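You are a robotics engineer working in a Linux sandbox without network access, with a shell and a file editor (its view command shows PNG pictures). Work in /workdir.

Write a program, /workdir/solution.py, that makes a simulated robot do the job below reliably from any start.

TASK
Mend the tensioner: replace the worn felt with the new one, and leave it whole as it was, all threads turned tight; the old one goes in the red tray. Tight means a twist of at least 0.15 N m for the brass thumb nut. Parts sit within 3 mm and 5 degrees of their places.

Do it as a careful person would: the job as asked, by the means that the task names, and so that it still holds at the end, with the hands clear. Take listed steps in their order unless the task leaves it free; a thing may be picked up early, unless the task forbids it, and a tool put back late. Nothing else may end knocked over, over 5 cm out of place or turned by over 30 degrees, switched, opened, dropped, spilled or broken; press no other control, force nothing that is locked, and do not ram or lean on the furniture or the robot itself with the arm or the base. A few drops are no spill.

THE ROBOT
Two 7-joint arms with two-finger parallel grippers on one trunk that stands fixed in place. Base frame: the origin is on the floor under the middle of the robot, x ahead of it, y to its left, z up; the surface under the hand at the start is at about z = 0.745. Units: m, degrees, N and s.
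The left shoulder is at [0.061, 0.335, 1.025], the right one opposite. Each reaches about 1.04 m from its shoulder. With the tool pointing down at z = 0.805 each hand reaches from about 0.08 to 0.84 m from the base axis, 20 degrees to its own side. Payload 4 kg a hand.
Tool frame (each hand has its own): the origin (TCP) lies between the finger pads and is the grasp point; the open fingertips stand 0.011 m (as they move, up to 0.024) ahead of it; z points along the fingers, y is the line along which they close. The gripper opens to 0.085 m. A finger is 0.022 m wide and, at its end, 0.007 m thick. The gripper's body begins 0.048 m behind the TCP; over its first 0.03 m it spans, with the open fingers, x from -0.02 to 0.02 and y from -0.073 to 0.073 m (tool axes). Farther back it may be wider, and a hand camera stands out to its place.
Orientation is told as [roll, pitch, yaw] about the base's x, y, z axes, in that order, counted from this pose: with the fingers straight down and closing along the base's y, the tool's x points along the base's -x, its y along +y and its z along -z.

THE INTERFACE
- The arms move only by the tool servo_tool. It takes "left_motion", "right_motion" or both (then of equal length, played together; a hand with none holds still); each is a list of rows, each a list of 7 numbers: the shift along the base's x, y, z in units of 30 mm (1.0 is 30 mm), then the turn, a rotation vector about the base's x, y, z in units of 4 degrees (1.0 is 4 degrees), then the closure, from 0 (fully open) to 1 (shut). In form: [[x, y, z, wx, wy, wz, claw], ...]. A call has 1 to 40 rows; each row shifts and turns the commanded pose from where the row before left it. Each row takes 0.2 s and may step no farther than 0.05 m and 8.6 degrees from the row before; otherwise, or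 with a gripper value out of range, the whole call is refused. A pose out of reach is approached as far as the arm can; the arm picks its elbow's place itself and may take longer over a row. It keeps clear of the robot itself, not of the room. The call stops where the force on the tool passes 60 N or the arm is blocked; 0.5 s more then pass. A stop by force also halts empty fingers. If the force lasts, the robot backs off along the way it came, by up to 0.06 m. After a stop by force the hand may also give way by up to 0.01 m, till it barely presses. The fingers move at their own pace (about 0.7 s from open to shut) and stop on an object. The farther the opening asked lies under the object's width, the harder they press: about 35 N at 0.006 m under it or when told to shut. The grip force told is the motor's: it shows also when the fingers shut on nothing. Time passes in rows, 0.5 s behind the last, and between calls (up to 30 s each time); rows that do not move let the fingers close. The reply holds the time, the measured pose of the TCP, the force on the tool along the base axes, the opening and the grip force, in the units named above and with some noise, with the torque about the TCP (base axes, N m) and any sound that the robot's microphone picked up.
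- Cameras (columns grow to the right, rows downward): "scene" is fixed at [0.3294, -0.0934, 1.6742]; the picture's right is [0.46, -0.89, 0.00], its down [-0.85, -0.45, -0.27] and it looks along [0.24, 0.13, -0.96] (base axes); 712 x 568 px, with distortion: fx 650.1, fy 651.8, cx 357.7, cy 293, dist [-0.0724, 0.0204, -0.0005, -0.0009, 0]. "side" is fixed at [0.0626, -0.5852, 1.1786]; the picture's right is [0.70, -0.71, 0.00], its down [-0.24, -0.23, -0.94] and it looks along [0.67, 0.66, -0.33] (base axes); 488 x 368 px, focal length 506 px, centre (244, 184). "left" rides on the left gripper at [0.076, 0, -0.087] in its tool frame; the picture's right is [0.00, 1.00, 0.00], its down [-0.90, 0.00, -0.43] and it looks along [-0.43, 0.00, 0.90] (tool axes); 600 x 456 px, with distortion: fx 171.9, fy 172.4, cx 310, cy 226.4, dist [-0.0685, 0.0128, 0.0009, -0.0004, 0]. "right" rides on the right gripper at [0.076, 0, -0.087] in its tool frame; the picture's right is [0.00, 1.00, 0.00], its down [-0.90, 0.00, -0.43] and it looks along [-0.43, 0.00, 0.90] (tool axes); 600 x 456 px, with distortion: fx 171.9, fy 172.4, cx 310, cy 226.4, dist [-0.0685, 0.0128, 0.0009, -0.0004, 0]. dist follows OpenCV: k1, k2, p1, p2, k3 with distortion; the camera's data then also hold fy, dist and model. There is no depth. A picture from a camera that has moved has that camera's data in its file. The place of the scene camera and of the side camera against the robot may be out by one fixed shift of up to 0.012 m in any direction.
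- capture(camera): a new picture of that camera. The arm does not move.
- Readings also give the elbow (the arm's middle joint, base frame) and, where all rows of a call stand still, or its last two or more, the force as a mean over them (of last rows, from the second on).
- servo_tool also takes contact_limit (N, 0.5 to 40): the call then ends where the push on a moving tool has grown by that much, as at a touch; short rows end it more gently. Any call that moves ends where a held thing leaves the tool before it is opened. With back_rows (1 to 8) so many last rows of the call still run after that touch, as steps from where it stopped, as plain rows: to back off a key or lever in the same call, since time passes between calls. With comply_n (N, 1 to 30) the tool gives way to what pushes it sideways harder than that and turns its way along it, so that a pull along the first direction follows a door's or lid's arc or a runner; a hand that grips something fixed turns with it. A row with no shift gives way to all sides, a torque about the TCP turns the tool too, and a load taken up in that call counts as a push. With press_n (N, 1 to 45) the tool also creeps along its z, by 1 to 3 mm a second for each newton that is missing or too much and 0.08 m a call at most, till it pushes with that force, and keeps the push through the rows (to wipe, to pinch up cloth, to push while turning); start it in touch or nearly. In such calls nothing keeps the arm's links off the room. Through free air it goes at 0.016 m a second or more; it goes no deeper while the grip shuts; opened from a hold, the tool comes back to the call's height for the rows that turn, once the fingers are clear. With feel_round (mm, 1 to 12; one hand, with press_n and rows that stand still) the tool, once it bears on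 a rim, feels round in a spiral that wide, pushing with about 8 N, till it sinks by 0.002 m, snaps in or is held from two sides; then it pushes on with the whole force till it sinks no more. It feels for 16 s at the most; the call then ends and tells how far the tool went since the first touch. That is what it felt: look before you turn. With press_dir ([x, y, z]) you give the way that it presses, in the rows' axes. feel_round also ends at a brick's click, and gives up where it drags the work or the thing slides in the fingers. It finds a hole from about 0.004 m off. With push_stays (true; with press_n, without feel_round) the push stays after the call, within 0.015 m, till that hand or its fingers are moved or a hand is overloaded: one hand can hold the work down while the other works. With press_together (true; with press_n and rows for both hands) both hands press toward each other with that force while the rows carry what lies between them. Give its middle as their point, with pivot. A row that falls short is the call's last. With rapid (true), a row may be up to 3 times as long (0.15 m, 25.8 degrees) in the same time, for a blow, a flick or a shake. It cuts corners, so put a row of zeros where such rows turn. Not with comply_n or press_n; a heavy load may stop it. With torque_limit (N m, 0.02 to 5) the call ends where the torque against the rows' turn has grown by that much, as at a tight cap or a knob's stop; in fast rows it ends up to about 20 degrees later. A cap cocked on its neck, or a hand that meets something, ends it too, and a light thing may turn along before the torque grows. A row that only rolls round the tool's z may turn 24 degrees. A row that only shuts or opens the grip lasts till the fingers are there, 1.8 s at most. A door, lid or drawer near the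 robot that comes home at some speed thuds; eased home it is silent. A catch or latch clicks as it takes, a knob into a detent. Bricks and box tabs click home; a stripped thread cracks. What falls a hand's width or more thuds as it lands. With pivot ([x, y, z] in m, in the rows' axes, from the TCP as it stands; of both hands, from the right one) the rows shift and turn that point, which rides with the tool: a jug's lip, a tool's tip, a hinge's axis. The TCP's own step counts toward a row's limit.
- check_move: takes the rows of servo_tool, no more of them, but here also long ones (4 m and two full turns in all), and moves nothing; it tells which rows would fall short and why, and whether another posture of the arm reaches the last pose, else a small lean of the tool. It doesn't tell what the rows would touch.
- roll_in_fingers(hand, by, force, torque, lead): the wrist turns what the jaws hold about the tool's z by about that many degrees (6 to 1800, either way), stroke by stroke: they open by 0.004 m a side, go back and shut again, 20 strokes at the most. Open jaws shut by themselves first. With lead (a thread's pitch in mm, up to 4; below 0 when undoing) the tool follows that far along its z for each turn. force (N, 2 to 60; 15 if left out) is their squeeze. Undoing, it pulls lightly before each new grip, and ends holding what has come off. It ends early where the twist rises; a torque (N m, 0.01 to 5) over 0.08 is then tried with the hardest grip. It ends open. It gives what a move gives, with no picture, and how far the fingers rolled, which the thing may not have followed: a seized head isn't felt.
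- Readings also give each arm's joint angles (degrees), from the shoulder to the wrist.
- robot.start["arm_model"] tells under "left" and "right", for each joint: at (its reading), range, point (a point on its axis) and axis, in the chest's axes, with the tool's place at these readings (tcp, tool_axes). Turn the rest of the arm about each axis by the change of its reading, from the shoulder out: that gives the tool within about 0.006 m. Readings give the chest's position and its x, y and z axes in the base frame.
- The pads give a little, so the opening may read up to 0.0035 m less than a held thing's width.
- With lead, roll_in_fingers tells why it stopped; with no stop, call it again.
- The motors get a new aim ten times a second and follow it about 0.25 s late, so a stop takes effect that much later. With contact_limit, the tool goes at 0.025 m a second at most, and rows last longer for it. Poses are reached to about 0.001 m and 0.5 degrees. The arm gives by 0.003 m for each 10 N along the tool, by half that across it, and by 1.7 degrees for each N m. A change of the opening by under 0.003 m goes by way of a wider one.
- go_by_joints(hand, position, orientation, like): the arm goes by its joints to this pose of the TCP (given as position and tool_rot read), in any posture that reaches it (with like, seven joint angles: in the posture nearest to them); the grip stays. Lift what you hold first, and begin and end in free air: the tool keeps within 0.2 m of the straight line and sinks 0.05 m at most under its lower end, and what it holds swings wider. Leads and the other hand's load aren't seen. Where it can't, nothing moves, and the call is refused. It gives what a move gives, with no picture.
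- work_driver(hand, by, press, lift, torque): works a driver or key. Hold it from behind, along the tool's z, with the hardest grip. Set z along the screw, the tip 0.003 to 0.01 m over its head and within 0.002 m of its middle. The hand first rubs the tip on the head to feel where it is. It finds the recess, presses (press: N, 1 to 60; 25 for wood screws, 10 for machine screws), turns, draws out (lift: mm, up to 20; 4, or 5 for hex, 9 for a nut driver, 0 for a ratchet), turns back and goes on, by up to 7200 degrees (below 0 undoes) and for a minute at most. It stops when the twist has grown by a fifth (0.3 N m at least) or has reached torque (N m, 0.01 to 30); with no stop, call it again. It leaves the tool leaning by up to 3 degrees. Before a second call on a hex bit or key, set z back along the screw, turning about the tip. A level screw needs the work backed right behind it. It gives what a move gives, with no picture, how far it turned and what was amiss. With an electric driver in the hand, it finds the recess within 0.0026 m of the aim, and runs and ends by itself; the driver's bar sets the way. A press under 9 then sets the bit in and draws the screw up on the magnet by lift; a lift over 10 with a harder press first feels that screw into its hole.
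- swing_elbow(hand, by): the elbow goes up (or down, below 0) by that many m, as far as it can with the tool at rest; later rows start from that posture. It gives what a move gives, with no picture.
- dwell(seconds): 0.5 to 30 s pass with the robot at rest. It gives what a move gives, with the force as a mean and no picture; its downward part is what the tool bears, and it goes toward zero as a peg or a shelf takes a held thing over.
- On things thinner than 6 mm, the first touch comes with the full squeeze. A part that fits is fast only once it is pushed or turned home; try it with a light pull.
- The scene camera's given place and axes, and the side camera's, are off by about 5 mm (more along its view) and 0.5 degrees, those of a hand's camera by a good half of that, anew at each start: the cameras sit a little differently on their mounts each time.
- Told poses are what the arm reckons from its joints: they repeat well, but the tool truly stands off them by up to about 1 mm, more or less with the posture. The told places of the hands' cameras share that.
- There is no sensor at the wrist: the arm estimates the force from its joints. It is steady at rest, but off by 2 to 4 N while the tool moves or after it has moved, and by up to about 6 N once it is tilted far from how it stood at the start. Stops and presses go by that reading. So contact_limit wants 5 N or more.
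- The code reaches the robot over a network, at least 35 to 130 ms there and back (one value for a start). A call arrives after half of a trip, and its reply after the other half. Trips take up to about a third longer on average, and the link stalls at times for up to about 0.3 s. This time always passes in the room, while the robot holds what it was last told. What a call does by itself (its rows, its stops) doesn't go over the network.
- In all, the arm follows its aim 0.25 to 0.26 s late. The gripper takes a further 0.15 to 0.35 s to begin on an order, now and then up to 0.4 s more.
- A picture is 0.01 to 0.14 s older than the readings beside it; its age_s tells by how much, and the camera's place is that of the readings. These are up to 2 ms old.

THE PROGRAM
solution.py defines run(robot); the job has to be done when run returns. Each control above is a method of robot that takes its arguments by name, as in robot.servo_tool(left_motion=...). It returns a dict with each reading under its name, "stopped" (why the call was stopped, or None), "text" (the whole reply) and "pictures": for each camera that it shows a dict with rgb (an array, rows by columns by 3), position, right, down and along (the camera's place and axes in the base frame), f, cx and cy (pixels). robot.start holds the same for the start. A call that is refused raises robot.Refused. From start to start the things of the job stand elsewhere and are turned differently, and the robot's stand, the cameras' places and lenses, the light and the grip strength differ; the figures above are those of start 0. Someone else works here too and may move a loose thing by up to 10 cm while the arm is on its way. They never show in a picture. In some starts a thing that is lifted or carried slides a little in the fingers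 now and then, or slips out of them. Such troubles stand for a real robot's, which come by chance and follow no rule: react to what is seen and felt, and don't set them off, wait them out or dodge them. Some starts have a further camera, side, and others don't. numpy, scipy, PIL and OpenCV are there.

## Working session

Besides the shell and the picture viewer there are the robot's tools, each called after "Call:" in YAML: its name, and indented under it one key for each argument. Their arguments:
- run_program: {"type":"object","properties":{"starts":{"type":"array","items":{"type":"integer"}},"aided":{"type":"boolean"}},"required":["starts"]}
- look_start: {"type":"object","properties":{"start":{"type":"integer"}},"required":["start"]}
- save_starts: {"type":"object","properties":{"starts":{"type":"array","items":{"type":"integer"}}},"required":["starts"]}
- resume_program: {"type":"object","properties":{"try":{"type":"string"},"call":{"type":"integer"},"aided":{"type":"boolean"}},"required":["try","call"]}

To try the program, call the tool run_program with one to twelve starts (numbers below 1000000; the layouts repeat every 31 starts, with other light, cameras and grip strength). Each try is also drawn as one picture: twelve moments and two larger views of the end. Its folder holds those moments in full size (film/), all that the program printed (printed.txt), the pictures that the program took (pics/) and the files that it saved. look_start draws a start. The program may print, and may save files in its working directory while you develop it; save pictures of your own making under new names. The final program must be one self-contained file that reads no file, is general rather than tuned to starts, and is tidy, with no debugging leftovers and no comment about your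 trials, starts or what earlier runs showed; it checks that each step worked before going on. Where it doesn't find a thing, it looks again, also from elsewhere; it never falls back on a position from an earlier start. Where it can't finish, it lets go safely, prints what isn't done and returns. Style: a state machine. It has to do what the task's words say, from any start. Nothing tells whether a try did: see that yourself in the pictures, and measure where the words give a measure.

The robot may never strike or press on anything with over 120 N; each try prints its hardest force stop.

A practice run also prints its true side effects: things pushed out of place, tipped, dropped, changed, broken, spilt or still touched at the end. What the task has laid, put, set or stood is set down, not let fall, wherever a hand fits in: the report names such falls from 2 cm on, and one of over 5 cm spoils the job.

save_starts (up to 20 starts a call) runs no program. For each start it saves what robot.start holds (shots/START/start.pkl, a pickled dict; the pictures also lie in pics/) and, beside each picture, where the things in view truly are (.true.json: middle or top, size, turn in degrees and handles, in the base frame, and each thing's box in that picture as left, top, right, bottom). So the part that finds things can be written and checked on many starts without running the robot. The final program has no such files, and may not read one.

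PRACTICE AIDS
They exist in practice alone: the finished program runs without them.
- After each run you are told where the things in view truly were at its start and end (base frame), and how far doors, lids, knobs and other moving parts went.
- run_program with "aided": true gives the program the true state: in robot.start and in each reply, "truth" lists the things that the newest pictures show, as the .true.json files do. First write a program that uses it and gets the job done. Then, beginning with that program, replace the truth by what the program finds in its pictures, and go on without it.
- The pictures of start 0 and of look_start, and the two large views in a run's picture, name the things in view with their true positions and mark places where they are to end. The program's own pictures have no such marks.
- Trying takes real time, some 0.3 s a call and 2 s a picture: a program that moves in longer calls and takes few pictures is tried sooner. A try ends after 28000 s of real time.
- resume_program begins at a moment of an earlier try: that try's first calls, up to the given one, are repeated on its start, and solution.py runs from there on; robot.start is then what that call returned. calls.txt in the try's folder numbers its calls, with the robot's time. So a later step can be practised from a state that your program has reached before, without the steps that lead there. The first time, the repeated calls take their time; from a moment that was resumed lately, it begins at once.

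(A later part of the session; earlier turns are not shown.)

Call:
run_program:
  starts: [40,41,42,43,44,46,47,48,49,51,52,53]
  aided: true

```text
start 40: the program ran to its end; ended at 505 s after 268 calls; force stops 0; side effects: none; picture: runs/032_start40/film.png
truly, at the start (base frame, m): new felt middle [0.658, 0.296, 0.766], turned -99.0 degrees; sprung pressure disc middle [0.72, 0.11, 0.772], turned -90.0 degrees; brass thumb nut middle [0.72, 0.11, 0.786], turned -90.0 degrees; worn felt middle [0.72, 0.11, 0.762], turned -90.0 degrees; scrap dish top [0.67, -0.12, 0.749], turned -90.0 degrees; felt holder middle [0.658, 0.296, 0.759], turned -99.0 degrees; red tray middle [0.67, -0.12, 0.755], turned -90.0 degrees; coil turns tester middle [0.665, -0.343, 0.802], turned 0.0 degrees
truly, at the end (base frame, m): new felt middle [0.72, 0.11, 0.762], turned -116.0 degrees; sprung pressure disc middle [0.72, 0.11, 0.772], turned 50.0 degrees; brass thumb nut middle [0.72, 0.11, 0.786], turned -121.0 degrees; worn felt middle [0.668, -0.118, 0.752], turned -76.0 degrees; scrap dish top [0.67, -0.121, 0.749], turned -90.0 degrees; felt holder middle [0.658, 0.296, 0.759], turned -99.0 degrees; red tray middle [0.67, -0.121, 0.755], turned -90.0 degrees; tensioner leaflet middle [0.931, 0.069, 0.878], turned -95.0 degrees; tester power slider middle [0.615, -0.42, 0.783], slid to 0.0 (shut 0.0, open 0.018); coil turns tester middle [0.665, -0.343, 0.802], turned 0.0 degrees
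truly, parts that move: tester power slider slides from 0 (shut) to 18 (open) mm: 0 at the start, 0 to 0 on the way, 0 at the end
the worn felt slipped out; trying again
the pressure disc slipped out; trying again
left 0 setbacks 2

start 41: the program ran to its end; ended at 601 s after 324 calls; force stops 0; side effects: none; picture: runs/032_start41/film.png
truly, at the start (base frame, m): new felt middle [0.571, 0.222, 0.766], turned -85.0 degrees; sprung pressure disc middle [0.67, 0.01, 0.772], turned -90.0 degrees; brass thumb nut middle [0.67, 0.01, 0.786], turned -90.0 degrees; worn felt middle [0.67, 0.01, 0.762], turned -90.0 degrees; scrap dish top [0.62, -0.22, 0.749], turned -90.0 degrees; coil turns tester middle [0.615, -0.442, 0.802], turned 0.0 degrees; tester power slider middle [0.565, -0.52, 0.783], slid to 0.0 (shut 0.0, open 0.018); red tray middle [0.62, -0.22, 0.755], turned -90.0 degrees; blue test button middle [0.639, -0.52, 0.776], slid to -0.0 (shut 0.0, open 0.003); felt holder middle [0.571, 0.222, 0.759], turned -85.0 degrees
truly, at the end (base frame, m): new felt middle [0.669, 0.011, 0.762], turned 71.0 degrees; sprung pressure disc middle [0.67, 0.01, 0.772], turned -100.0 degrees; brass thumb nut middle [0.67, 0.01, 0.786], turned -6.0 degrees; worn felt middle [0.619, -0.214, 0.752], turned -109.0 degrees; scrap dish top [0.621, -0.221, 0.749], turned -90.0 degrees; felt holder middle [0.571, 0.222, 0.759], turned -85.0 degrees; tensioner leaflet middle [0.846, 0.053, 0.878], turned -96.0 degrees; red tray middle [0.621, -0.221, 0.755], turned -90.0 degrees; tester power slider middle [0.565, -0.52, 0.783], slid to 0.0 (shut 0.0, open 0.018); coil turns tester middle [0.615, -0.442, 0.802], turned 0.0 degrees; blue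 test button middle [0.639, -0.52, 0.776], slid to -0.0 (shut 0.0, open 0.003)
truly, parts that move: tester power slider slides from 0 (shut) to 18 (open) mm: 0 at the start, 0 to 0 on the way, 0 at the end; blue test button slides from 0 (shut) to 3 (open) mm: -0 at the start, -0 to -0 on the way, -0 at the end
the pressure disc slipped out; trying again
the pressure disc slipped out; trying again
the new felt slipped out; trying again
the new felt slipped out; trying again
the new felt slipped out; trying again
left 0 setbacks 5

start 42: the program ran to its end; ended at 547 s after 318 calls; force stops 0; side effects: none; picture: runs/032_start42/film.png
truly, at the start (base frame, m): new felt middle [0.601, 0.413, 0.766], turned -68.0 degrees; sprung pressure disc middle [0.67, 0.16, 0.772], turned -90.0 degrees; brass thumb nut middle [0.67, 0.16, 0.786], turned -90.0 degrees; worn felt middle [0.67, 0.16, 0.762], turned -90.0 degrees; scrap dish top [0.62, -0.07, 0.749], turned -90.0 degrees; felt holder middle [0.601, 0.413, 0.759], turned -68.0 degrees; red tray middle [0.62, -0.07, 0.755], turned -90.0 degrees; coil turns tester middle [0.615, -0.293, 0.802], turned 0.0 degrees; tensioner leaflet middle [0.853, 0.186, 0.878], turned -101.0 degrees
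truly, at the end (base frame, m): new felt middle [0.67, 0.16, 0.762], turned -92.0 degrees; sprung pressure disc middle [0.67, 0.16, 0.772], turned 44.0 degrees; brass thumb nut middle [0.67, 0.16, 0.786], turned -130.0 degrees; worn felt middle [0.619, -0.066, 0.752], turned -28.0 degrees; scrap dish top [0.62, -0.07, 0.749], turned -90.0 degrees; tensioner leaflet middle [0.853, 0.186, 0.878], turned -101.0 degrees; red tray middle [0.62, -0.07, 0.755], turned -90.0 degrees; felt holder middle [0.601, 0.413, 0.759], turned -68.0 degrees; tester power slider middle [0.565, -0.37, 0.783], slid to 0.0 (shut 0.0, open 0.018); coil turns tester middle [0.615, -0.293, 0.802], turned 0.0 degrees; blue test button middle [0.639, -0.37, 0.776], slid to -0.0 (shut 0.0, open 0.003)
truly, parts that move: tester power slider slides from 0 (shut) to 18 (open) mm: 0 at the start, 0 to 0 on the way, 0 at the end; blue test button slides from 0 (shut) to 3 (open) mm: -0 at the start, -0 to -0 on the way, -0 at the end
the worn felt slipped out; trying again
the pressure disc slipped out; trying again
the pressure disc slipped out; trying again
the pressure disc slipped out; trying again
the thumb nut is not in the fingers; trying again
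the thumb nut slipped out; trying again
left 0 setbacks 6

start 43: the program ran to its end; ended at 625 s after 353 calls; force stops 0; side effects: none; picture: runs/032_start43/film.png
truly, at the start (base frame, m): new felt middle [0.583, 0.422, 0.766], turned -99.0 degrees; sprung pressure disc middle [0.67, 0.16, 0.772], turned -90.0 degrees; brass thumb nut middle [0.67, 0.16, 0.786], turned -90.0 degrees; worn felt middle [0.67, 0.16, 0.762], turned -90.0 degrees; scrap dish top [0.571, 0.222, 0.749], turned -91.0 degrees; felt holder middle [0.583, 0.422, 0.759], turned -99.0 degrees; red tray middle [0.571, 0.222, 0.755], turned -91.0 degrees
truly, at the end (base frame, m): new felt middle [0.671, 0.16, 0.762], turned -124.0 degrees; sprung pressure disc middle [0.671, 0.16, 0.772], turned -99.0 degrees; brass thumb nut middle [0.67, 0.16, 0.786], turned 63.0 degrees; worn felt middle [0.57, 0.222, 0.752], turned -85.0 degrees; scrap dish top [0.571, 0.222, 0.749], turned -91.0 degrees; red tray middle [0.571, 0.222, 0.755], turned -91.0 degrees; tensioner leaflet middle [0.862, 0.132, 0.878], turned -78.0 degrees; felt holder middle [0.583, 0.422, 0.759], turned -99.0 degrees; tester power slider middle [0.565, -0.37, 0.783], slid to 0.0 (shut 0.0, open 0.018); coil turns tester middle [0.615, -0.293, 0.802], turned 0.0 degrees; blue test button middle [0.639, -0.37, 0.776], slid to -0.0 (shut 0.0, open 0.003)
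truly, parts that move: tester power slider slides from 0 (shut) to 18 (open) mm: 0 at the start, 0 to 0 on the way, 0 at the end; blue test button slides from 0 (shut) to 3 (open) mm: -0 at the start, -0 to -0 on the way, -0 at the end
the thumb nut slipped out; trying again
the thumb nut lies upside down; trying again
the thumb nut slipped out; trying again
the thumb nut lies upside down; trying again
the thumb nut slipped out; trying again
the thumb nut lies upside down; trying again
the thumb nut slipped out; trying again
the thumb nut lies upside down; trying again
the pressure disc slipped out; trying again
left 0 setbacks 9

start 44: the program ran to its end; ended at 763 s after 410 calls; force stops 0; side effects: none; picture: runs/032_start44/film.png
truly, at the start (base frame, m): new felt middle [0.667, 0.282, 0.766], turned -124.0 degrees; sprung pressure disc middle [0.72, 0.06, 0.772], turned -90.0 degrees; brass thumb nut middle [0.72, 0.06, 0.786], turned -90.0 degrees; worn felt middle [0.72, 0.06, 0.762], turned -90.0 degrees; scrap dish top [0.67, -0.17, 0.749], turned -90.0 degrees; felt holder middle [0.667, 0.282, 0.759], turned -124.0 degrees; red tray middle [0.67, -0.17, 0.755], turned -90.0 degrees; coil turns tester middle [0.665, -0.392, 0.802], turned 0.0 degrees
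truly, at the end (base frame, m): new felt middle [0.72, 0.06, 0.762], turned -8.0 degrees; sprung pressure disc middle [0.72, 0.06, 0.772], turned 112.0 degrees; brass thumb nut middle [0.72, 0.06, 0.786], turned 51.0 degrees; worn felt middle [0.67, -0.168, 0.752], turned -108.0 degrees; scrap dish top [0.67, -0.17, 0.749], turned -90.0 degrees; felt holder middle [0.667, 0.282, 0.759], turned -124.0 degrees; red tray middle [0.67, -0.17, 0.755], turned -90.0 degrees; tensioner leaflet middle [0.913, 0.088, 0.878], turned -89.0 degrees; tester power slider middle [0.615, -0.47, 0.783], slid to 0.0 (shut 0.0, open 0.018); coil turns tester middle [0.665, -0.392, 0.802], turned 0.0 degrees
truly, parts that move: tester power slider slides from 0 (shut) to 18 (open) mm: 0 at the start, 0 to 0 on the way, 0 at the end
the thumb nut slipped out; trying again
the thumb nut lies upside down; trying again
the pressure disc slipped out; trying again
the pressure disc is not in the fingers; trying again
the pressure disc is not to be seen the right way up; trying again
the pressure disc lies upside down; trying again
the new felt slipped out; trying again
the new felt slipped out; trying again
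the new felt slipped out; trying again
left 0 setbacks 9

start 46: the program ran to its end; ended at 314 s after 167 calls; force stops 0; side effects: none; picture: runs/032_start46/film.png
truly, at the start (base frame, m): new felt middle [0.563, 0.117, 0.766], turned -115.0 degrees; sprung pressure disc middle [0.67, 0.01, 0.772], turned -90.0 degrees; brass thumb nut middle [0.67, 0.01, 0.786], turned -90.0 degrees; worn felt middle [0.67, 0.01, 0.762], turned -90.0 degrees; scrap dish top [0.62, -0.22, 0.749], turned -90.0 degrees; coil turns tester middle [0.615, -0.442, 0.802], turned 0.0 degrees; tester power slider middle [0.565, -0.52, 0.783], slid to 0.0 (shut 0.0, open 0.018); red tray middle [0.62, -0.22, 0.755], turned -90.0 degrees; felt holder middle [0.563, 0.117, 0.759], turned -115.0 degrees; blue test button middle [0.639, -0.52, 0.776], slid to -0.0 (shut 0.0, open 0.003); tensioner leaflet middle [0.852, -0.008, 0.878], turned -101.0 degrees
truly, at the end (base frame, m): new felt middle [0.563, 0.117, 0.766], turned -115.0 degrees; sprung pressure disc middle [0.671, 0.01, 0.772], turned -90.0 degrees; brass thumb nut middle [0.64, 0.16, 0.76], turned 162.0 degrees; worn felt middle [0.671, 0.01, 0.762], turned -90.0 degrees; scrap dish top [0.62, -0.22, 0.749], turned -90.0 degrees; felt holder middle [0.563, 0.117, 0.759], turned -115.0 degrees; tensioner leaflet middle [0.852, -0.008, 0.878], turned -101.0 degrees; tester power slider middle [0.565, -0.52, 0.783], slid to 0.0 (shut 0.0, open 0.018); red tray middle [0.62, -0.22, 0.755], turned -90.0 degrees; coil turns tester middle [0.615, -0.442, 0.802], turned 0.0 degrees; blue test button middle [0.639, -0.52, 0.776], slid to -0.0 (shut 0.0, open 0.003)
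truly, parts that move: tester power slider slides from 0 (shut) to 18 (open) mm: 0 at the start, 0 to 0 on the way, 0 at the end; blue test button slides from 0 (shut) to 3 (open) mm: -0 at the start, -0 to -0 on the way, -0 at the end
the thumb nut slipped out; trying again
the thumb nut lies upside down; trying again
the thumb nut slipped out; trying again
the thumb nut lies upside down; trying again
the thumb nut slipped out; trying again
the thumb nut lies upside down; trying again
the thumb nut slipped out; trying again
the thumb nut lies upside down; trying again
Stopped: the hand's way is blocked: stopped in row 14 (left hand): the arm was blocked; the commanded pose is now the measured one. Not done: take the thumb nut off; take the pressure disc off; put the worn felt in the tray; fit the new felt; fit the pressure disc; put the thumb nut on; turn the thumb nut tight.
left 7 setbacks 8

start 47: the program ran to its end; ended at 651 s after 351 calls; force stops 0; side effects: none; picture: runs/032_start47/film.png
truly, at the start (base frame, m): new felt middle [0.696, 0.218, 0.766], turned -80.0 degrees; sprung pressure disc middle [0.72, 0.06, 0.772], turned -90.0 degrees; brass thumb nut middle [0.72, 0.06, 0.786], turned -90.0 degrees; worn felt middle [0.72, 0.06, 0.762], turned -90.0 degrees; scrap dish top [0.67, -0.17, 0.749], turned -90.0 degrees; red tray middle [0.67, -0.17, 0.755], turned -90.0 degrees; felt holder middle [0.696, 0.218, 0.759], turned -80.0 degrees; coil turns tester middle [0.665, -0.393, 0.802], turned 0.0 degrees
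truly, at the end (base frame, m): new felt middle [0.72, 0.061, 0.762], turned -178.0 degrees; sprung pressure disc middle [0.72, 0.06, 0.772], turned -91.0 degrees; brass thumb nut middle [0.72, 0.06, 0.786], turned -29.0 degrees; worn felt middle [0.671, -0.167, 0.752], turned -109.0 degrees; scrap dish top [0.67, -0.17, 0.749], turned -90.0 degrees; felt holder middle [0.697, 0.221, 0.759], turned -81.0 degrees; red tray middle [0.67, -0.17, 0.755], turned -90.0 degrees; tensioner leaflet middle [0.939, 0.032, 0.878], turned -101.0 degrees; tester power slider middle [0.615, -0.47, 0.783], slid to 0.0 (shut 0.0, open 0.018); coil turns tester middle [0.665, -0.393, 0.802], turned 0.0 degrees
truly, parts that move: tester power slider slides from 0 (shut) to 18 (open) mm: 0 at the start, 0 to 0 on the way, 0 at the end
the thumb nut slipped out; trying again
the new felt slipped out; trying again
the new felt slipped out; trying again
the new felt slipped out; trying again
the new felt slipped out; trying again
the new felt slipped out; trying again
the thumb nut lies upside down; trying again
left 0 setbacks 7

start 48: the program ran to its end; ended at 403 s after 250 calls; force stops 0; side effects: none; picture: runs/032_start48/film.png
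truly, at the start (base frame, m): new felt middle [0.646, 0.344, 0.766], turned -111.0 degrees; sprung pressure disc middle [0.72, 0.16, 0.772], turned -90.0 degrees; brass thumb nut middle [0.72, 0.16, 0.786], turned -90.0 degrees; scrap dish top [0.67, -0.07, 0.749], turned -90.0 degrees; felt holder middle [0.646, 0.344, 0.759], turned -111.0 degrees; coil turns tester middle [0.665, -0.293, 0.802], turned 0.0 degrees; red tray middle [0.67, -0.07, 0.755], turned -90.0 degrees; tester power slider middle [0.615, -0.37, 0.783], slid to 0.0 (shut 0.0, open 0.018)
truly, at the end (base frame, m): new felt middle [0.654, 0.33, 0.77], turned -144.0 degrees; sprung pressure disc middle [0.635, 0.235, 0.753], turned -91.0 degrees; brass thumb nut middle [0.718, 0.299, 0.751], turned 44.0 degrees; worn felt middle [0.67, -0.07, 0.752], turned -27.0 degrees; scrap dish top [0.671, -0.071, 0.749], turned -90.0 degrees; felt holder middle [0.646, 0.344, 0.759], turned -111.0 degrees; tester power slider middle [0.615, -0.37, 0.783], slid to 0.0 (shut 0.0, open 0.018); tensioner leaflet middle [0.912, 0.198, 0.878], turned -75.0 degrees
truly, parts that move: tester power slider slides from 0 (shut) to 18 (open) mm: 0 at the start, 0 to 0 on the way, 0 at the end; blue test button slides from 0 (shut) to 3 (open) mm: -0 at the start, -0 to -0 on the way, -0 at the end
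the thumb nut slipped out; trying again
the thumb nut lies upside down; trying again
the thumb nut slipped out; trying again
the thumb nut slipped out; trying again
the worn felt slipped out; trying again
the new felt slipped out; trying again
Stopped: the new felt is not to be found. Not done: fit the new felt; fit the pressure disc; put the thumb nut on; turn the thumb nut tight.
left 4 setbacks 6

start 49: the program ran to its end; ended at 537 s after 286 calls; force stops 0; side effects: none; picture: runs/032_start49/film.png
truly, at the start (base frame, m): new felt middle [0.61, 0.426, 0.766], turned -90.0 degrees; sprung pressure disc middle [0.72, 0.16, 0.772], turned -90.0 degrees; brass thumb nut middle [0.72, 0.16, 0.786], turned -90.0 degrees; worn felt middle [0.72, 0.16, 0.762], turned -90.0 degrees; scrap dish top [0.67, -0.07, 0.749], turned -90.0 degrees; red tray middle [0.67, -0.07, 0.755], turned -90.0 degrees; coil turns tester middle [0.665, -0.292, 0.802], turned 0.0 degrees; felt holder middle [0.61, 0.426, 0.759], turned -90.0 degrees; tester power slider middle [0.615, -0.37, 0.783], slid to 0.0 (shut 0.0, open 0.018); blue test button middle [0.689, -0.37, 0.776], slid to -0.0 (shut 0.0, open 0.003)
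truly, at the end (base frame, m): new felt middle [0.721, 0.16, 0.762], turned -114.0 degrees; sprung pressure disc middle [0.72, 0.16, 0.772], turned -30.0 degrees; brass thumb nut middle [0.72, 0.16, 0.786], turned -116.0 degrees; worn felt middle [0.668, -0.069, 0.752], turned -97.0 degrees; scrap dish top [0.671, -0.071, 0.749], turned -90.0 degrees; red tray middle [0.671, -0.071, 0.755], turned -90.0 degrees; tensioner leaflet middle [0.925, 0.137, 0.878], turned -76.0 degrees; felt holder middle [0.61, 0.426, 0.759], turned -90.0 degrees; tester power slider middle [0.615, -0.37, 0.783], slid to 0.0 (shut 0.0, open 0.018)
truly, parts that move: tester power slider slides from 0 (shut) to 18 (open) mm: 0 at the start, 0 to 0 on the way, 0 at the end; blue test button slides from 0 (shut) to 3 (open) mm: -0 at the start, -0 to -0 on the way, -0 at the end
the pressure disc slipped out; trying again
the pressure disc slipped out; trying again
the pressure disc slipped out; trying again
the pressure disc slipped out; trying again
left 0 setbacks 4

start 51: the program ran to its end; ended at 377 s after 233 calls; force stops 0; side effects: tens nut on the floor; picture: runs/032_start51/film.png
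truly, at the start (base frame, m): new felt middle [0.589, 0.308, 0.766], turned -59.0 degrees; sprung pressure disc middle [0.67, 0.11, 0.772], turned -90.0 degrees; brass thumb nut middle [0.67, 0.11, 0.786], turned -90.0 degrees; scrap dish top [0.62, -0.12, 0.749], turned -90.0 degrees; felt holder middle [0.589, 0.308, 0.759], turned -59.0 degrees; red tray middle [0.62, -0.12, 0.755], turned -90.0 degrees; coil turns tester middle [0.615, -0.343, 0.802], turned 0.0 degrees
truly, at the end (base frame, m): new felt middle [0.67, 0.11, 0.762], turned -77.0 degrees; sprung pressure disc middle [0.671, 0.11, 0.772], turned -61.0 degrees; brass thumb nut middle [0.18, 0.167, 0.014], turned 0.0 degrees; worn felt middle [0.62, -0.119, 0.752], turned -109.0 degrees; scrap dish top [0.62, -0.121, 0.749], turned -90.0 degrees; felt holder middle [0.589, 0.308, 0.759], turned -59.0 degrees; red tray middle [0.62, -0.121, 0.755], turned -90.0 degrees; tester power slider middle [0.565, -0.42, 0.783], slid to 0.0 (shut 0.0, open 0.018); coil turns tester middle [0.615, -0.343, 0.802], turned 0.0 degrees; tensioner leaflet middle [0.953, 0.101, 0.878], turned -104.0 degrees; blue test button middle [0.639, -0.42, 0.776], slid to -0.0 (shut 0.0, open 0.003)
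truly, parts that move: tester power slider slides from 0 (shut) to 18 (open) mm: 0 at the start, 0 to 0 on the way, 0 at the end; blue test button slides from 0 (shut) to 3 (open) mm: -0 at the start, -0 to -0 on the way, -0 at the end
the thumb nut slipped out; trying again
the pressure disc slipped out; trying again
the thumb nut slipped out; trying again
the thumb nut is not in the fingers; trying again
Stopped: the thumb nut is not to be found. Not done: put the thumb nut on; turn the thumb nut tight.
left 2 setbacks 4

start 52: the program ran to its end; ended at 627 s after 309 calls; force stops 0; side effects: none; picture: runs/032_start52/film.png
truly, at the start (base frame, m): new felt middle [0.653, 0.285, 0.766], turned -87.0 degrees; sprung pressure disc middle [0.67, 0.11, 0.772], turned -90.0 degrees; brass thumb nut middle [0.67, 0.11, 0.786], turned -90.0 degrees; worn felt middle [0.67, 0.11, 0.762], turned -90.0 degrees; scrap dish top [0.62, -0.12, 0.749], turned -90.0 degrees; red tray middle [0.62, -0.12, 0.755], turned -90.0 degrees; coil turns tester middle [0.615, -0.343, 0.802], turned 0.0 degrees; felt holder middle [0.653, 0.285, 0.759], turned -87.0 degrees; tester power slider middle [0.565, -0.42, 0.783], slid to 0.0 (shut 0.0, open 0.018); blue test button middle [0.639, -0.42, 0.776], slid to -0.0 (shut 0.0, open 0.003); tensioner leaflet middle [0.859, 0.182, 0.878], turned -75.0 degrees
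truly, at the end (base frame, m): new felt middle [0.671, 0.11, 0.762], turned -39.0 degrees; sprung pressure disc middle [0.67, 0.11, 0.772], turned -111.0 degrees; brass thumb nut middle [0.67, 0.11, 0.786], turned -3.0 degrees; worn felt middle [0.612, -0.102, 0.752], turned -36.0 degrees; scrap dish top [0.62, -0.12, 0.749], turned -90.0 degrees; felt holder middle [0.653, 0.285, 0.759], turned -87.0 degrees; red tray middle [0.62, -0.12, 0.755], turned -90.0 degrees; tensioner leaflet middle [0.859, 0.182, 0.878], turned -75.0 degrees; tester power slider middle [0.565, -0.42, 0.783], slid to 0.0 (shut 0.0, open 0.018); coil turns tester middle [0.615, -0.343, 0.802], turned 0.0 degrees; blue test button middle [0.639, -0.42, 0.776], slid to -0.0 (shut 0.0, open 0.003)
truly, parts that move: tester power slider slides from 0 (shut) to 18 (open) mm: 0 at the start, 0 to 0 on the way, 0 at the end; blue test button slides from 0 (shut) to 3 (open) mm: -0 at the start, -0 to -0 on the way, -0 at the end
the worn felt slipped out; trying again
the worn felt slipped out; trying again
the new felt slipped out; trying again
the pressure disc slipped out; trying again
the pressure disc slipped out; trying again
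left 0 setbacks 5

start 53: the program ran to its end; ended at 599 s after 339 calls; force stops 0; side effects: none; picture: runs/032_start53/film.png
truly, at the start (base frame, m): new felt middle [0.652, 0.377, 0.766], turned -74.0 degrees; sprung pressure disc middle [0.67, 0.16, 0.772], turned -90.0 degrees; brass thumb nut middle [0.67, 0.16, 0.786], turned -90.0 degrees; worn felt middle [0.67, 0.16, 0.762], turned -90.0 degrees; scrap dish top [0.62, -0.07, 0.749], turned -90.0 degrees; felt holder middle [0.652, 0.377, 0.759], turned -74.0 degrees; red tray middle [0.62, -0.07, 0.755], turned -90.0 degrees; coil turns tester middle [0.615, -0.293, 0.802], turned 0.0 degrees
truly, at the end (base frame, m): new felt middle [0.67, 0.16, 0.762], turned 170.0 degrees; sprung pressure disc middle [0.669, 0.16, 0.772], turned -89.0 degrees; brass thumb nut middle [0.67, 0.16, 0.786], turned -139.0 degrees; worn felt middle [0.614, -0.053, 0.752], turned 30.0 degrees; scrap dish top [0.62, -0.07, 0.749], turned -90.0 degrees; felt holder middle [0.651, 0.376, 0.759], turned -73.0 degrees; red tray middle [0.62, -0.07, 0.755], turned -90.0 degrees; tensioner leaflet middle [0.892, 0.179, 0.878], turned -96.0 degrees; tester power slider middle [0.565, -0.37, 0.783], slid to 0.0 (shut 0.0, open 0.018); coil turns tester middle [0.615, -0.293, 0.802], turned 0.0 degrees; blue test button middle [0.639, -0.37, 0.776], slid to -0.0 (shut 0.0, open 0.003)
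truly, parts that move: tester power slider slides from 0 (shut) to 18 (open) mm: 0 at the start, 0 to 0 on the way, 0 at the end; blue test button slides from 0 (shut) to 3 (open) mm: -0 at the start, -0 to -0 on the way, -0 at the end
the thumb nut slipped out; trying again
the worn felt slipped out; trying again
the worn felt slipped out; trying again
the new felt slipped out; trying again
the new felt slipped out; trying again
the new felt slipped out; trying again
the thumb nut is not in the fingers; trying again
left 0 setbacks 7
```

```bash
cd /workdir && f(){ sed -E 's/ el [-0-9.]+//; s/stopped in row/STOP/; s/the force on the tool changed.*as was asked[^"]*//' | cut -c1-210; }; echo 46; tail -32 runs/032_start46/log.txt | f; echo; echo 51; n=$(grep -n "not in the fingers" runs/032_start51/log.txt | cut -d: -f1); sed -n "$((n-28)),$((n+8))p" runs/032_start51/log.txt | f
```

```text
46
145 272.6 servo 2  p [0.5797, 0.0205, 0.8323] r [0.0, 0.0, -56.1] F [0.2, 0.0, 0.5] g 0.0423 0.1 q7 -135.3 
146 276.1 servo 14 {'contact_limit': 6} p [0.58, 0.0208, 0.7702] r [0.0, 0.0, -56.1] F [0.3, 0.1, 2.3] g 0.0423 0.0 q7 -133.6 
147 278.0 servo 1  p [0.5801, 0.0207, 0.7706] r [0.1, -0.1, -56.1] F [0.3, 0.3, 1.8] g 0.0296 33.9 q7 -133.6  nut [0.579, 0.021, 0.752] t179 y177
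== take_hold thumb nut
148 CAP left
  -> held_centre [0.5805, 0.021, 0.7454] point [0.5801, 0.0206, 0.7454]
PRINT the thumb nut lies upside down; trying again
== turn_over thumb nut
149 CAP left
  -> free_spot [0.643, 0.156, 0.7454] point [0.5805, 0.021, 0.7454]
150 280.2 servo 6  p [0.5796, 0.0208, 0.8061] r [0.1, 0.0, -56.1] F [1.5, 0.4, -0.6] g 0.0296 32.9 q7 -134.6  nut [0.579, 0.021, 0.787] t179 y177
  -> way_to [[0.643, 0.156, 0.7454]] point [0.58, 0.0212, 0.7809]
151 282.7 servo 9  p [0.6432, 0.1559, 0.8063] r [0.1, 0.0, -42.2] F [1.1, -0.4, 1.2] g 0.0296 32.8 q7 -133.6  nut [0.643, 0.156, 0.787] t179 y-169
152 284.4 servo 5 {'contact_limit': 6} p [0.643, 0.1557, 0.7867] r [0.1, 0.0, -42.2] F [2.2, 0.1, 1.9] g 0.0296 33.6 q7 -133.0  nut [0.642, 0.156, 0.768] t179 y-169
153 286.7 servo 11 {'contact_limit': 6} p [0.6425, 0.156, 0.7706] r [0.1, 0.0, -42.2] F [0.6, -0.3, 3.2] g 0.0296 33.4 q7 -132.6 ["STOP 8 (left hand): "] nut [0.642, 0.156, 0.752] t180 y-170
154 287.9 servo 6 {'contact_limit': 6} p [0.6423, 0.156, 0.7706] r [0.1, 0.0, -42.2] F [0.5, -0.4, 3.1] g 0.0296 33.4 q7 -132.6 ["STOP 3 (left hand): "]
155 289.2 servo 1  p [0.6424, 0.156, 0.7706] r [0.1, 0.0, -42.2] F [1.1, -0.6, 2.6] g 0.0416 0.1 q7 -132.6 
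156 291.0 servo 5  p [0.6426, 0.1559, 0.8331] r [0.1, 0.0, -42.2] F [1.7, 0.1, 1.5] g 0.0416 0.0 q7 -134.4 
157 293.9 servo 11  p [0.6427, 0.1563, 0.833] r [0.0, 0.2, -107.1] F [-0.1, -0.6, 0.4] g 0.0416 0.0 q7 -77.4 
158 296.3 servo 9  p [0.6396, 0.1436, 0.7991] r [0.2, 55.0, -107.0] F [1.1, 2.1, 0.0] g 0.0416 0.1 q7 -110.1 
159 298.8 servo 9 {'contact_limit': 6} p [0.6394, 0.1433, 0.768] r [0.2, 55.0, -107.0] F [1.0, 1.1, 1.5] g 0.0416 0.2 q7 -111.7 
160 300.7 servo 1  p [0.6392, 0.1433, 0.768] r [0.2, 55.0, -107.0] F [0.9, 0.7, 1.3] g 0.03 33.2 q7 -111.8 
161 302.2 servo 4  p [0.6391, 0.1445, 0.7886] r [0.2, 55.0, -107.0] F [0.9, 1.5, -0.4] g 0.03 33.0 q7 -110.6  nut [0.642, 0.157, 0.772] t180 y-170
162 305.7 servo 14  p [0.6473, 0.1718, 0.7832] r [-0.6, -31.7, -107.1] F [1.1, -2.9, 2.4] g 0.03 33.0 q7 -57.4 ['the left upper arm leant on something, up to 19 N', 'STOP 14 (left hand): the arm was blocked; th
== let_go thumb nut
163 307.6 servo 11 {'contact_limit': 6} p [0.6487, 0.1731, 0.7742] r [-0.4, -31.6, -107.1] F [0.0, -4.2, 3.7] g 0.03 33.0 q7 -56.8 ['the left upper arm leant on something, up to 10 N', "STOP 7 (left hand): "] n
164 308.9 servo 8 {'contact_limit': 6} p [0.6485, 0.1734, 0.7742] r [-0.4, -31.6, -107.1] F [0.3, -3.7, 3.5] g 0.03 32.9 q7 -56.8 ['the left upper arm leant on something, up to 8 N', "STOP 3 (left hand): "]
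165 310.2 servo 1  p [0.6485, 0.1734, 0.7742] r [-0.4, -31.6, -107.1] F [0.5, -3.7, 3.2] g 0.042 0.2 q7 -56.9  nut [0.647, 0.158, 0.76] t90 y162
== withdraw thumb nut
166 311.6 servo 4  p [0.6458, 0.167, 0.817] r [-0.9, -31.7, -107.4] F [1.3, -2.2, 1.6] g 0.042 0.0 q7 -59.3 ['the left upper arm leant on something, up to 37 N', 'hardest press of base, trunk or arm so far: 32 
167 313.4 servo 8  p [0.6356, 0.1641, 0.8208] r [-1.3, -32.1, -107.8] F [1.1, -3.3, 2.6] g 0.042 0.1 q7 -56.8 ['the left upper arm leant on something, up to 48 N', 'hardest press of base, trunk or arm so far: 4
PRINT Stopped: the hand's way is blocked: STOP 14 (left hand): the arm was blocked; the commanded pose is now the measured one. Not done: take the thumb nut off; take the pressure disc off; put the worn felt in

51
  -> free_pose [-42.2672, 0.0] point [0.6716, 0.1096, 0.8067]
174 303.5 servo 5  p [0.5831, 0.1702, 0.8312] r [0.0, -0.3, -42.3] F [-1.2, -2.9, 0.1] g 0.0428 0.0 q7 -133.9 
175 CAP left
  -> sightings [[0.581, 0.172, 0.7442]] point [0.5832, 0.1701, 0.8059]
== grip thumb nut
176 304.6 servo 2  p [0.5812, 0.1716, 0.8317] r [0.0, -0.3, -42.2] F [0.1, -2.3, 0.6] g 0.0428 0.0 q7 -133.8 
177 308.0 servo 14 {'contact_limit': 6} p [0.5813, 0.1713, 0.7687] r [-0.1, -0.2, -42.2] F [-0.7, -2.4, -1.2] g 0.0428 0.1 q7 -131.4 
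178 309.1 servo 1  p [0.5813, 0.1713, 0.769] r [0.0, -0.2, -42.2] F [-0.5, -2.6, -0.7] g 0.03 28.4 q7 -131.5  nut [0.58, 0.172, 0.752] t1 y47
== take_hold thumb nut
179 CAP left
  -> held_centre [0.5815, 0.1719, 0.7442] point [0.5811, 0.1715, 0.7442]
== fit thumb nut
180 311.0 servo 6  p [0.5819, 0.1716, 0.8048] r [0.0, -0.3, -42.3] F [-1.3, -1.3, 0.4] g 0.03 29.0 q7 -132.7  nut [0.581, 0.172, 0.787] t1 y47
  -> way_to [[0.6707, 0.1094, 0.7442]] point [0.5821, 0.1722, 0.78]
181 313.4 servo 6  p [0.6674, 0.1099, 0.8218] r [0.0, -0.1, -45.0] F [-0.9, -2.5, 2.1] g 0.0359 0.0 q7 -140.2  disc [0.671, 0.11, 0.772] t0 nut [0.514, 0.165, 0.76] t90 y171
PRINT done INJECTED DROP
== slipped thumb nut
182 314.5 servo 1  p [0.6674, 0.1099, 0.8219] r [0.0, -0.1, -45.0] F [-0.9, -2.4, 1.3] g 0.0428 0.1 q7 -140.2 ['heard: thud, thud'] nut [0.321, 0.167, 0.029] t90 y-180
183 315.5 servo 2  p [0.6679, 0.1107, 0.8309] r [0.0, -0.1, -45.0] F [-1.2, -2.4, 0.8] g 0.0428 0.0 q7 -140.4  nut [0.232, 0.167, 0.015] t90 y-180
184 CAP left nut [0.228, 0.167, 0.015] t90 y-180
  -> sightings [] point [0.6681, 0.1114, 0.8061]
PRINT the thumb nut slipped out; trying again
== grip thumb nut
185 316.6 servo 2  p [0.671, 0.1097, 0.8313] r [0.0, -0.1, -45.0] F [-1.4, -2.8, 1.7] g 0.0428 0.0 q7 -140.6  nut [0.183, 0.167, 0.015] t90 y0
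186 318.4 servo 6 {'contact_limit': 6} p [0.671, 0.1098, 0.8105] r [0.0, -0.1, -45.0] F [-0.6, -1.2, 0.6] g 0.0428 0.1 q7 -140.2  nut [0.18, 0.167, 0.014] t90 y0
187 319.7 servo 1  p [0.6711, 0.1098, 0.8106] r [0.0, -0.1, -45.0] F [-1.0, -1.2, 0.2] g 0.0221 0.0 q7 -140.2 
188 320.9 servo 1  p [0.6711, 0.1098, 0.8106] r [0.0, -0.1, -45.0] F [-0.7, -1.2, 0.3] g 0.0428 0.2 q7 -140.2 
189 322.1 servo 3  p [0.671, 0.1097, 0.8315] r [0.0, -0.1, -45.0] F [-0.7, -2.2, 1.7] g 0.0428 0.1 q7 -140.6 
PRINT the thumb nut is not in the fingers; trying again
== find thumb nut
190 323.0 servo 2  p [0.6711, 0.1087, 0.8314] r [0.0, -0.1, -45.0] F [-0.8, -1.8, 1.0] g 0.0428 0.0 q7 -140.8 
191 CAP left
  -> sightings [] point [0.6711, 0.1087, 0.8061]
192 325.7 servo 10  p [0.6708, 0.1089, 0.8317] r [-0.2, 0.0, -105.3] F [-1.0, -2.1, 0.5] g 0.0428 0.0 q7 -86.0 
193 CAP left
194 328.4 servo 10  p [0.6707, 0.1089, 0.8321] r [0.1, 0.0, -165.3] F [-0.4, -1.2, 1.2] g 0.0428 0.1 q7 -31.7 
195 CAP left
```

```bash
cd /workdir && grep -n "leant" runs/*/log.txt | cut -d: -f1 | sort | uniq -c; sed -n '/^156 /,/^167 /p' runs/032_start46/log.txt | cut -c1-420; ls runs/032_start46 runs/032_start46/film; grep -E "^(15[5-9]|16[0-9])" runs/032_start46/calls.txt | cut -c1-200
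```

```text
      2 runs/023_start152/log.txt
      5 runs/032_start46/log.txt
156 291.0 servo 5  p [0.6426, 0.1559, 0.8331] r [0.1, 0.0, -42.2] F [1.7, 0.1, 1.5] g 0.0416 0.0 el 0.14 q7 -134.4 
157 293.9 servo 11  p [0.6427, 0.1563, 0.833] r [0.0, 0.2, -107.1] F [-0.1, -0.6, 0.4] g 0.0416 0.0 el 0.18 q7 -77.4 
158 296.3 servo 9  p [0.6396, 0.1436, 0.7991] r [0.2, 55.0, -107.0] F [1.1, 2.1, 0.0] g 0.0416 0.1 el -0.01 q7 -110.1 
159 298.8 servo 9 {'contact_limit': 6} p [0.6394, 0.1433, 0.768] r [0.2, 55.0, -107.0] F [1.0, 1.1, 1.5] g 0.0416 0.2 el -0.01 q7 -111.7 
160 300.7 servo 1  p [0.6392, 0.1433, 0.768] r [0.2, 55.0, -107.0] F [0.9, 0.7, 1.3] g 0.03 33.2 el -0.01 q7 -111.8 
161 302.2 servo 4  p [0.6391, 0.1445, 0.7886] r [0.2, 55.0, -107.0] F [0.9, 1.5, -0.4] g 0.03 33.0 el -0.01 q7 -110.6  nut [0.642, 0.157, 0.772] t180 y-170
162 305.7 servo 14  p [0.6473, 0.1718, 0.7832] r [-0.6, -31.7, -107.1] F [1.1, -2.9, 2.4] g 0.03 33.0 el 0.33 q7 -57.4 ['the left upper arm leant on something, up to 19 N', 'stopped in row 14 (left hand): the arm was blocked; the commanded pose is now the measured one'] nut [0.642, 0.157, 0.77] t93 y164
== let_go thumb nut
163 307.6 servo 11 {'contact_limit': 6} p [0.6487, 0.1731, 0.7742] r [-0.4, -31.6, -107.1] F [0.0, -4.2, 3.7] g 0.03 33.0 el 0.33 q7 -56.8 ['the left upper arm leant on something, up to 10 N', "stopped in row 7 (left hand): the force on the tool changed by as much as was asked; the commanded pose now lies on the row's line, as far along as th"] nut [0.643, 0.158, 0.76] t93 y164
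164 308.9 servo 8 {'contact_limit': 6} p [0.6485, 0.1734, 0.7742] r [-0.4, -31.6, -107.1] F [0.3, -3.7, 3.5] g 0.03 32.9 el 0.33 q7 -56.8 ['the left upper arm leant on something, up to 8 N', "stopped in row 3 (left hand): the force on the tool changed by as much as was asked; the commanded pose now lies on the row's line, as far along as th"]
165 310.2 servo 1  p [0.6485, 0.1734, 0.7742] r [-0.4, -31.6, -107.1] F [0.5, -3.7, 3.2] g 0.042 0.2 el 0.33 q7 -56.9  nut [0.647, 0.158, 0.76] t90 y162
== withdraw thumb nut
166 311.6 servo 4  p [0.6458, 0.167, 0.817] r [-0.9, -31.7, -107.4] F [1.3, -2.2, 1.6] g 0.042 0.0 el 0.32 q7 -59.3 ['the left upper arm leant on something, up to 37 N', 'hardest press of base, trunk or arm so far: 32 N'] nut [0.64, 0.16, 0.76] t90 y162
167 313.4 servo 8  p [0.6356, 0.1641, 0.8208] r [-1.3, -32.1, -107.8] F [1.1, -3.3, 2.6] g 0.042 0.1 el 0.31 q7 -56.8 ['the left upper arm leant on something, up to 48 N', 'hardest press of base, trunk or arm so far: 40 N', 'stopped in row 2 (left hand): the arm was blocked (upper arm on something outside); the commanded pose is now the measured one']
runs/032_start46:
calls.txt
caps.pkl
film
film.png
log.txt
pics
printed.txt
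solution.py

runs/032_start46/film:
00_0s.png
01_30s.png
02_48s.png
03_72s.png
04_95s.png
05_118s.png
06_141s.png
07_168s.png
08_197s.png
09_233s.png
10_276s.png
11_314s.png
155 289.2 s servo_tool
156 291.0 s servo_tool
157 293.9 s servo_tool
158 296.3 s servo_tool
159 298.8 s servo_tool
160 300.7 s servo_tool
161 302.2 s servo_tool
162 305.7 s servo_tool
163 307.6 s servo_tool
164 308.9 s servo_tool
165 310.2 s servo_tool
166 311.6 s servo_tool
167 313.4 s servo_tool
```

View /workdir/runs/032_start46/film.png

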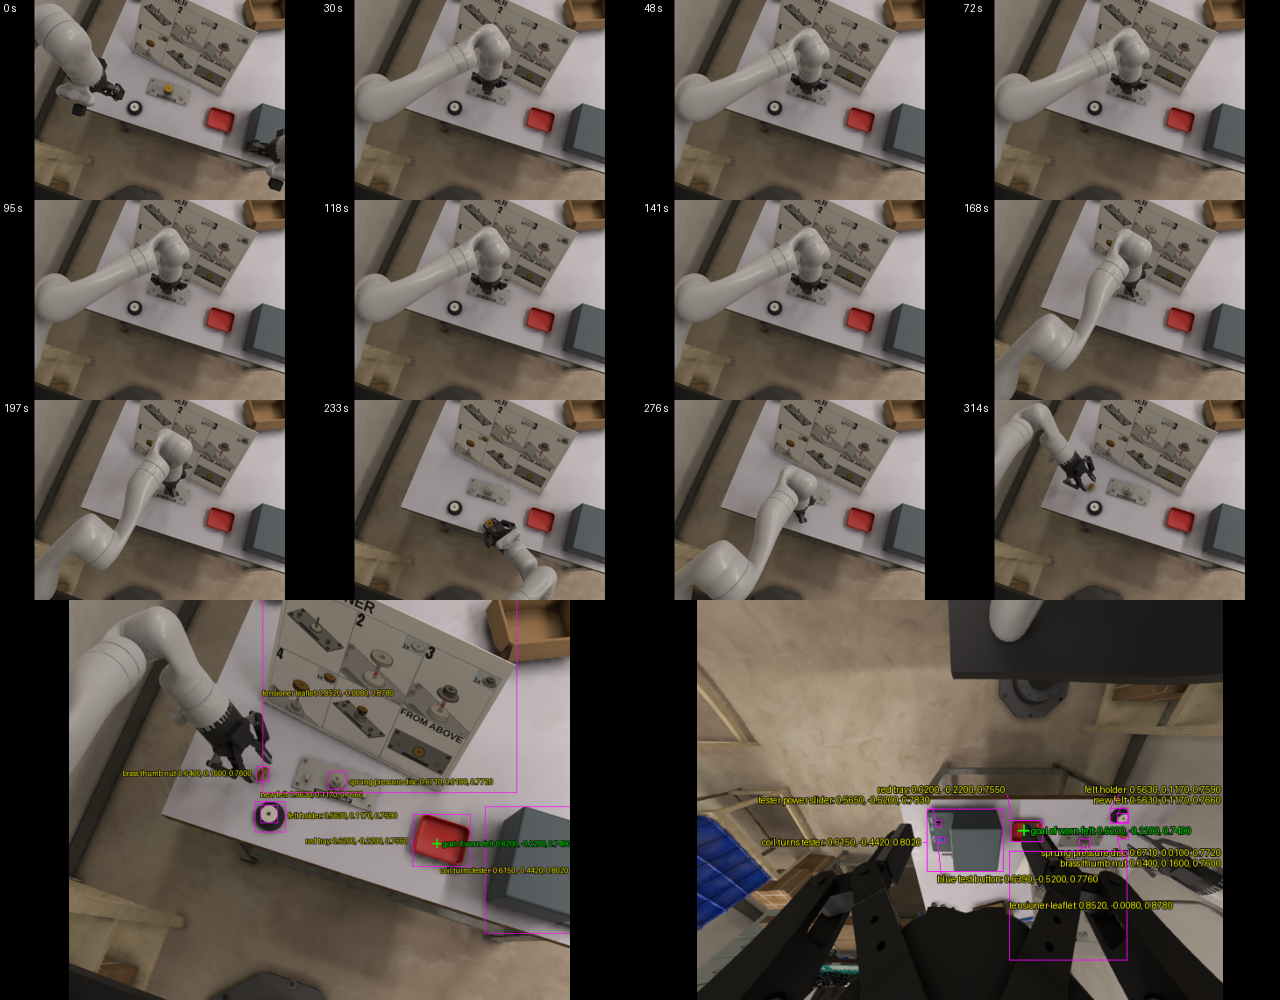

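View /workdir/runs/032_start46/film/11_314s.png

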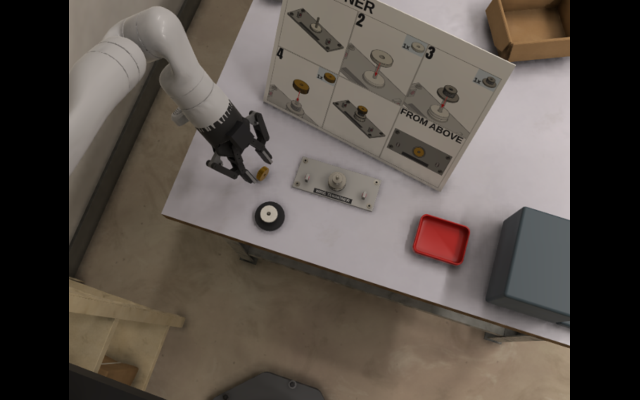

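```bash
cd /workdir && grep -n -B4 "leant" runs/023_start152/log.txt | cut -c1-300; ls runs/032_start46/pics | head -8; cat > v/el.py <<'EOF'
import glob,re,numpy as np,collections
for r in sorted(glob.glob('runs/0[23]*/log.txt')):
    st='';mx=collections.defaultdict(lambda:-9)
    for l in open(r):
        if l.startswith('=='): st=l.split()[1]
        m=re.search(r' el ([-0-9.]+)',l)
        if m and st not in('survey','overview'): mx[st]=max(mx[st],float(m.group(1)))
    n=int(r.split('start')[1].split('/')[0])
    top=sorted(mx.items(),key=lambda kv:-kv[1])[:3]
    if top and top[0][1]>0.26: print(r.split('/')[1],n%31,top)
EOF
python3 v/el.py | tail -70
```

```text
237-163 285.6 servo 1  p [0.6026, -0.2176, 0.7696] r [-0.2, 0.0, -12.6] F [0.3, 0.5, -1.8] g 0.0413 0.1 el -0.38 q7 129.6  nut [0.603, -0.218, 0.751] t180 y-151
238-164 287.2 servo 5  p [0.6032, -0.2179, 0.8323] r [-0.2, 0.0, -12.6] F [1.6, 0.2, 0.4] g 0.0413 0.0 el -0.38 q7 132.0 
239-165 290.0 servo 11  p [0.6022, -0.2174, 0.8322] r [0.1, -0.1, -78.0] F [0.7, 1.1, 0.3] g 0.0413 0.1 el -0.34 q7 76.3 
240-166 292.4 servo 9  p [0.606, -0.2301, 0.7985] r [0.0, 54.8, -78.1] F [-1.7, -4.3, 0.2] g 0.0413 0.0 el -0.56 q7 112.9 
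241:167 294.8 servo 9 {'contact_limit': 6} p [0.6056, -0.2293, 0.7679] r [0.0, 54.8, -78.1] F [-2.3, -3.9, 0.3] g 0.0413 0.2 el -0.56 q7 114.5 ['the right forearm leant on something, up to 9 N']
--
245-171 302.7 servo 7 {'contact_limit': 6} p [0.5995, -0.2006, 0.7716] r [0.2, -34.9, -78.2] F [1.5, 1.8, -0.7] g 0.0293 34.0 el -0.15 q7 49.6  nut [0.603, -0.217, 0.76] t90 y-168
246-172 304.1 servo 1  p [0.5995, -0.2006, 0.7716] r [0.2, -34.8, -78.2] F [1.5, 2.0, -0.1] g 0.0432 0.2 el -0.15 q7 49.6  nut [0.601, -0.217, 0.76] t90 y-168
247-173 305.5 servo 4  p [0.5986, -0.1996, 0.7922] r [0.2, -34.8, -78.2] F [2.0, 2.2, 0.2] g 0.0432 0.1 el -0.15 q7 50.8 
248-174 308.9 servo 14  p [0.6069, -0.2372, 0.7876] r [-0.1, 55.1, -77.9] F [-1.9, -5.0, 0.8] g 0.0432 0.1 el -0.56 q7 114.2 
249:175 310.7 servo 6 {'contact_limit': 6} p [0.6072, -0.2373, 0.7684] r [-0.1, 55.0, -77.9] F [-1.9, -3.4, 0.5] g 0.0432 0.1 el -0.56 q7 115.1 ['the right forearm leant on something, up to 8 N']
000_left.json
000_left.png
000_right.json
000_right.png
000_scene.json
000_scene.png
000_side.json
000_side.png
020_start105 12 [('calibrate', 0.36), ('unscrew', 0.36), ('screw', 0.36)]
020_start66 4 [('calibrate', 0.39), ('unscrew', 0.39), ('screw', 0.38)]
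020_start74 12 [('calibrate', 0.36), ('unscrew', 0.36), ('screw', 0.36)]
023_start128 4 [('calibrate', 0.39), ('unscrew', 0.39), ('screw', 0.37)]
023_start129 5 [('unscrew', 0.33), ('calibrate', 0.32), ('screw', 0.32)]
023_start131 7 [('calibrate', 0.3), ('unscrew', 0.3), ('screw', 0.3)]
023_start136 12 [('calibrate', 0.37), ('unscrew', 0.37), ('park', 0.23)]
026_start136 12 [('find', 0.27), ('grip', 0.24), ('drag', 0.23)]
029_start133 9 [('calibrate', 0.28), ('unscrew', 0.28), ('screw', 0.28)]
029_start134 10 [('find', 0.31), ('turn_nut_over', 0.31), ('calibrate', 0.23)]
029_start135 11 [('turn_nut_over', 0.37), ('calibrate', 0.36), ('unscrew', 0.36)]
029_start139 15 [('find', 0.27), ('turn_nut_over', 0.27), ('calibrate', 0.23)]
029_start167 12 [('calibrate', 0.36), ('unscrew', 0.36), ('screw', 0.35)]
029_start181 26 [('grip', 0.28), ('find', 0.28), ('regrasp', 0.28)]
030_start169 14 [('find', 0.36), ('turn_over', 0.36), ('grip', 0.18)]
031_start181 26 [('find', 0.27), ('turn_over', 0.26), ('park', 0.19)]
032_start40 9 [('screw', 0.28), ('calibrate', 0.27), ('unscrew', 0.27)]
032_start42 11 [('calibrate', 0.36), ('unscrew', 0.36), ('screw', 0.35)]
032_start43 12 [('turn_over', 0.5), ('find', 0.49), ('calibrate', 0.37)]
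032_start44 13 [('find', 0.27), ('turn_over', 0.27), ('screw', 0.22)]
032_start46 15 [('turn_over', 0.33), ('let_go', 0.33), ('withdraw', 0.32)]
032_start48 17 [('find', 0.35), ('turn_over', 0.34), ('calibrate', 0.33)]
032_start49 18 [('calibrate', 0.33), ('unscrew', 0.33), ('screw', 0.33)]
032_start51 20 [('calibrate', 0.32), ('unscrew', 0.32), ('find', 0.32)]
032_start52 21 [('calibrate', 0.32), ('unscrew', 0.32), ('screw', 0.32)]
032_start53 22 [('calibrate', 0.37), ('unscrew', 0.37), ('screw', 0.36)]
```

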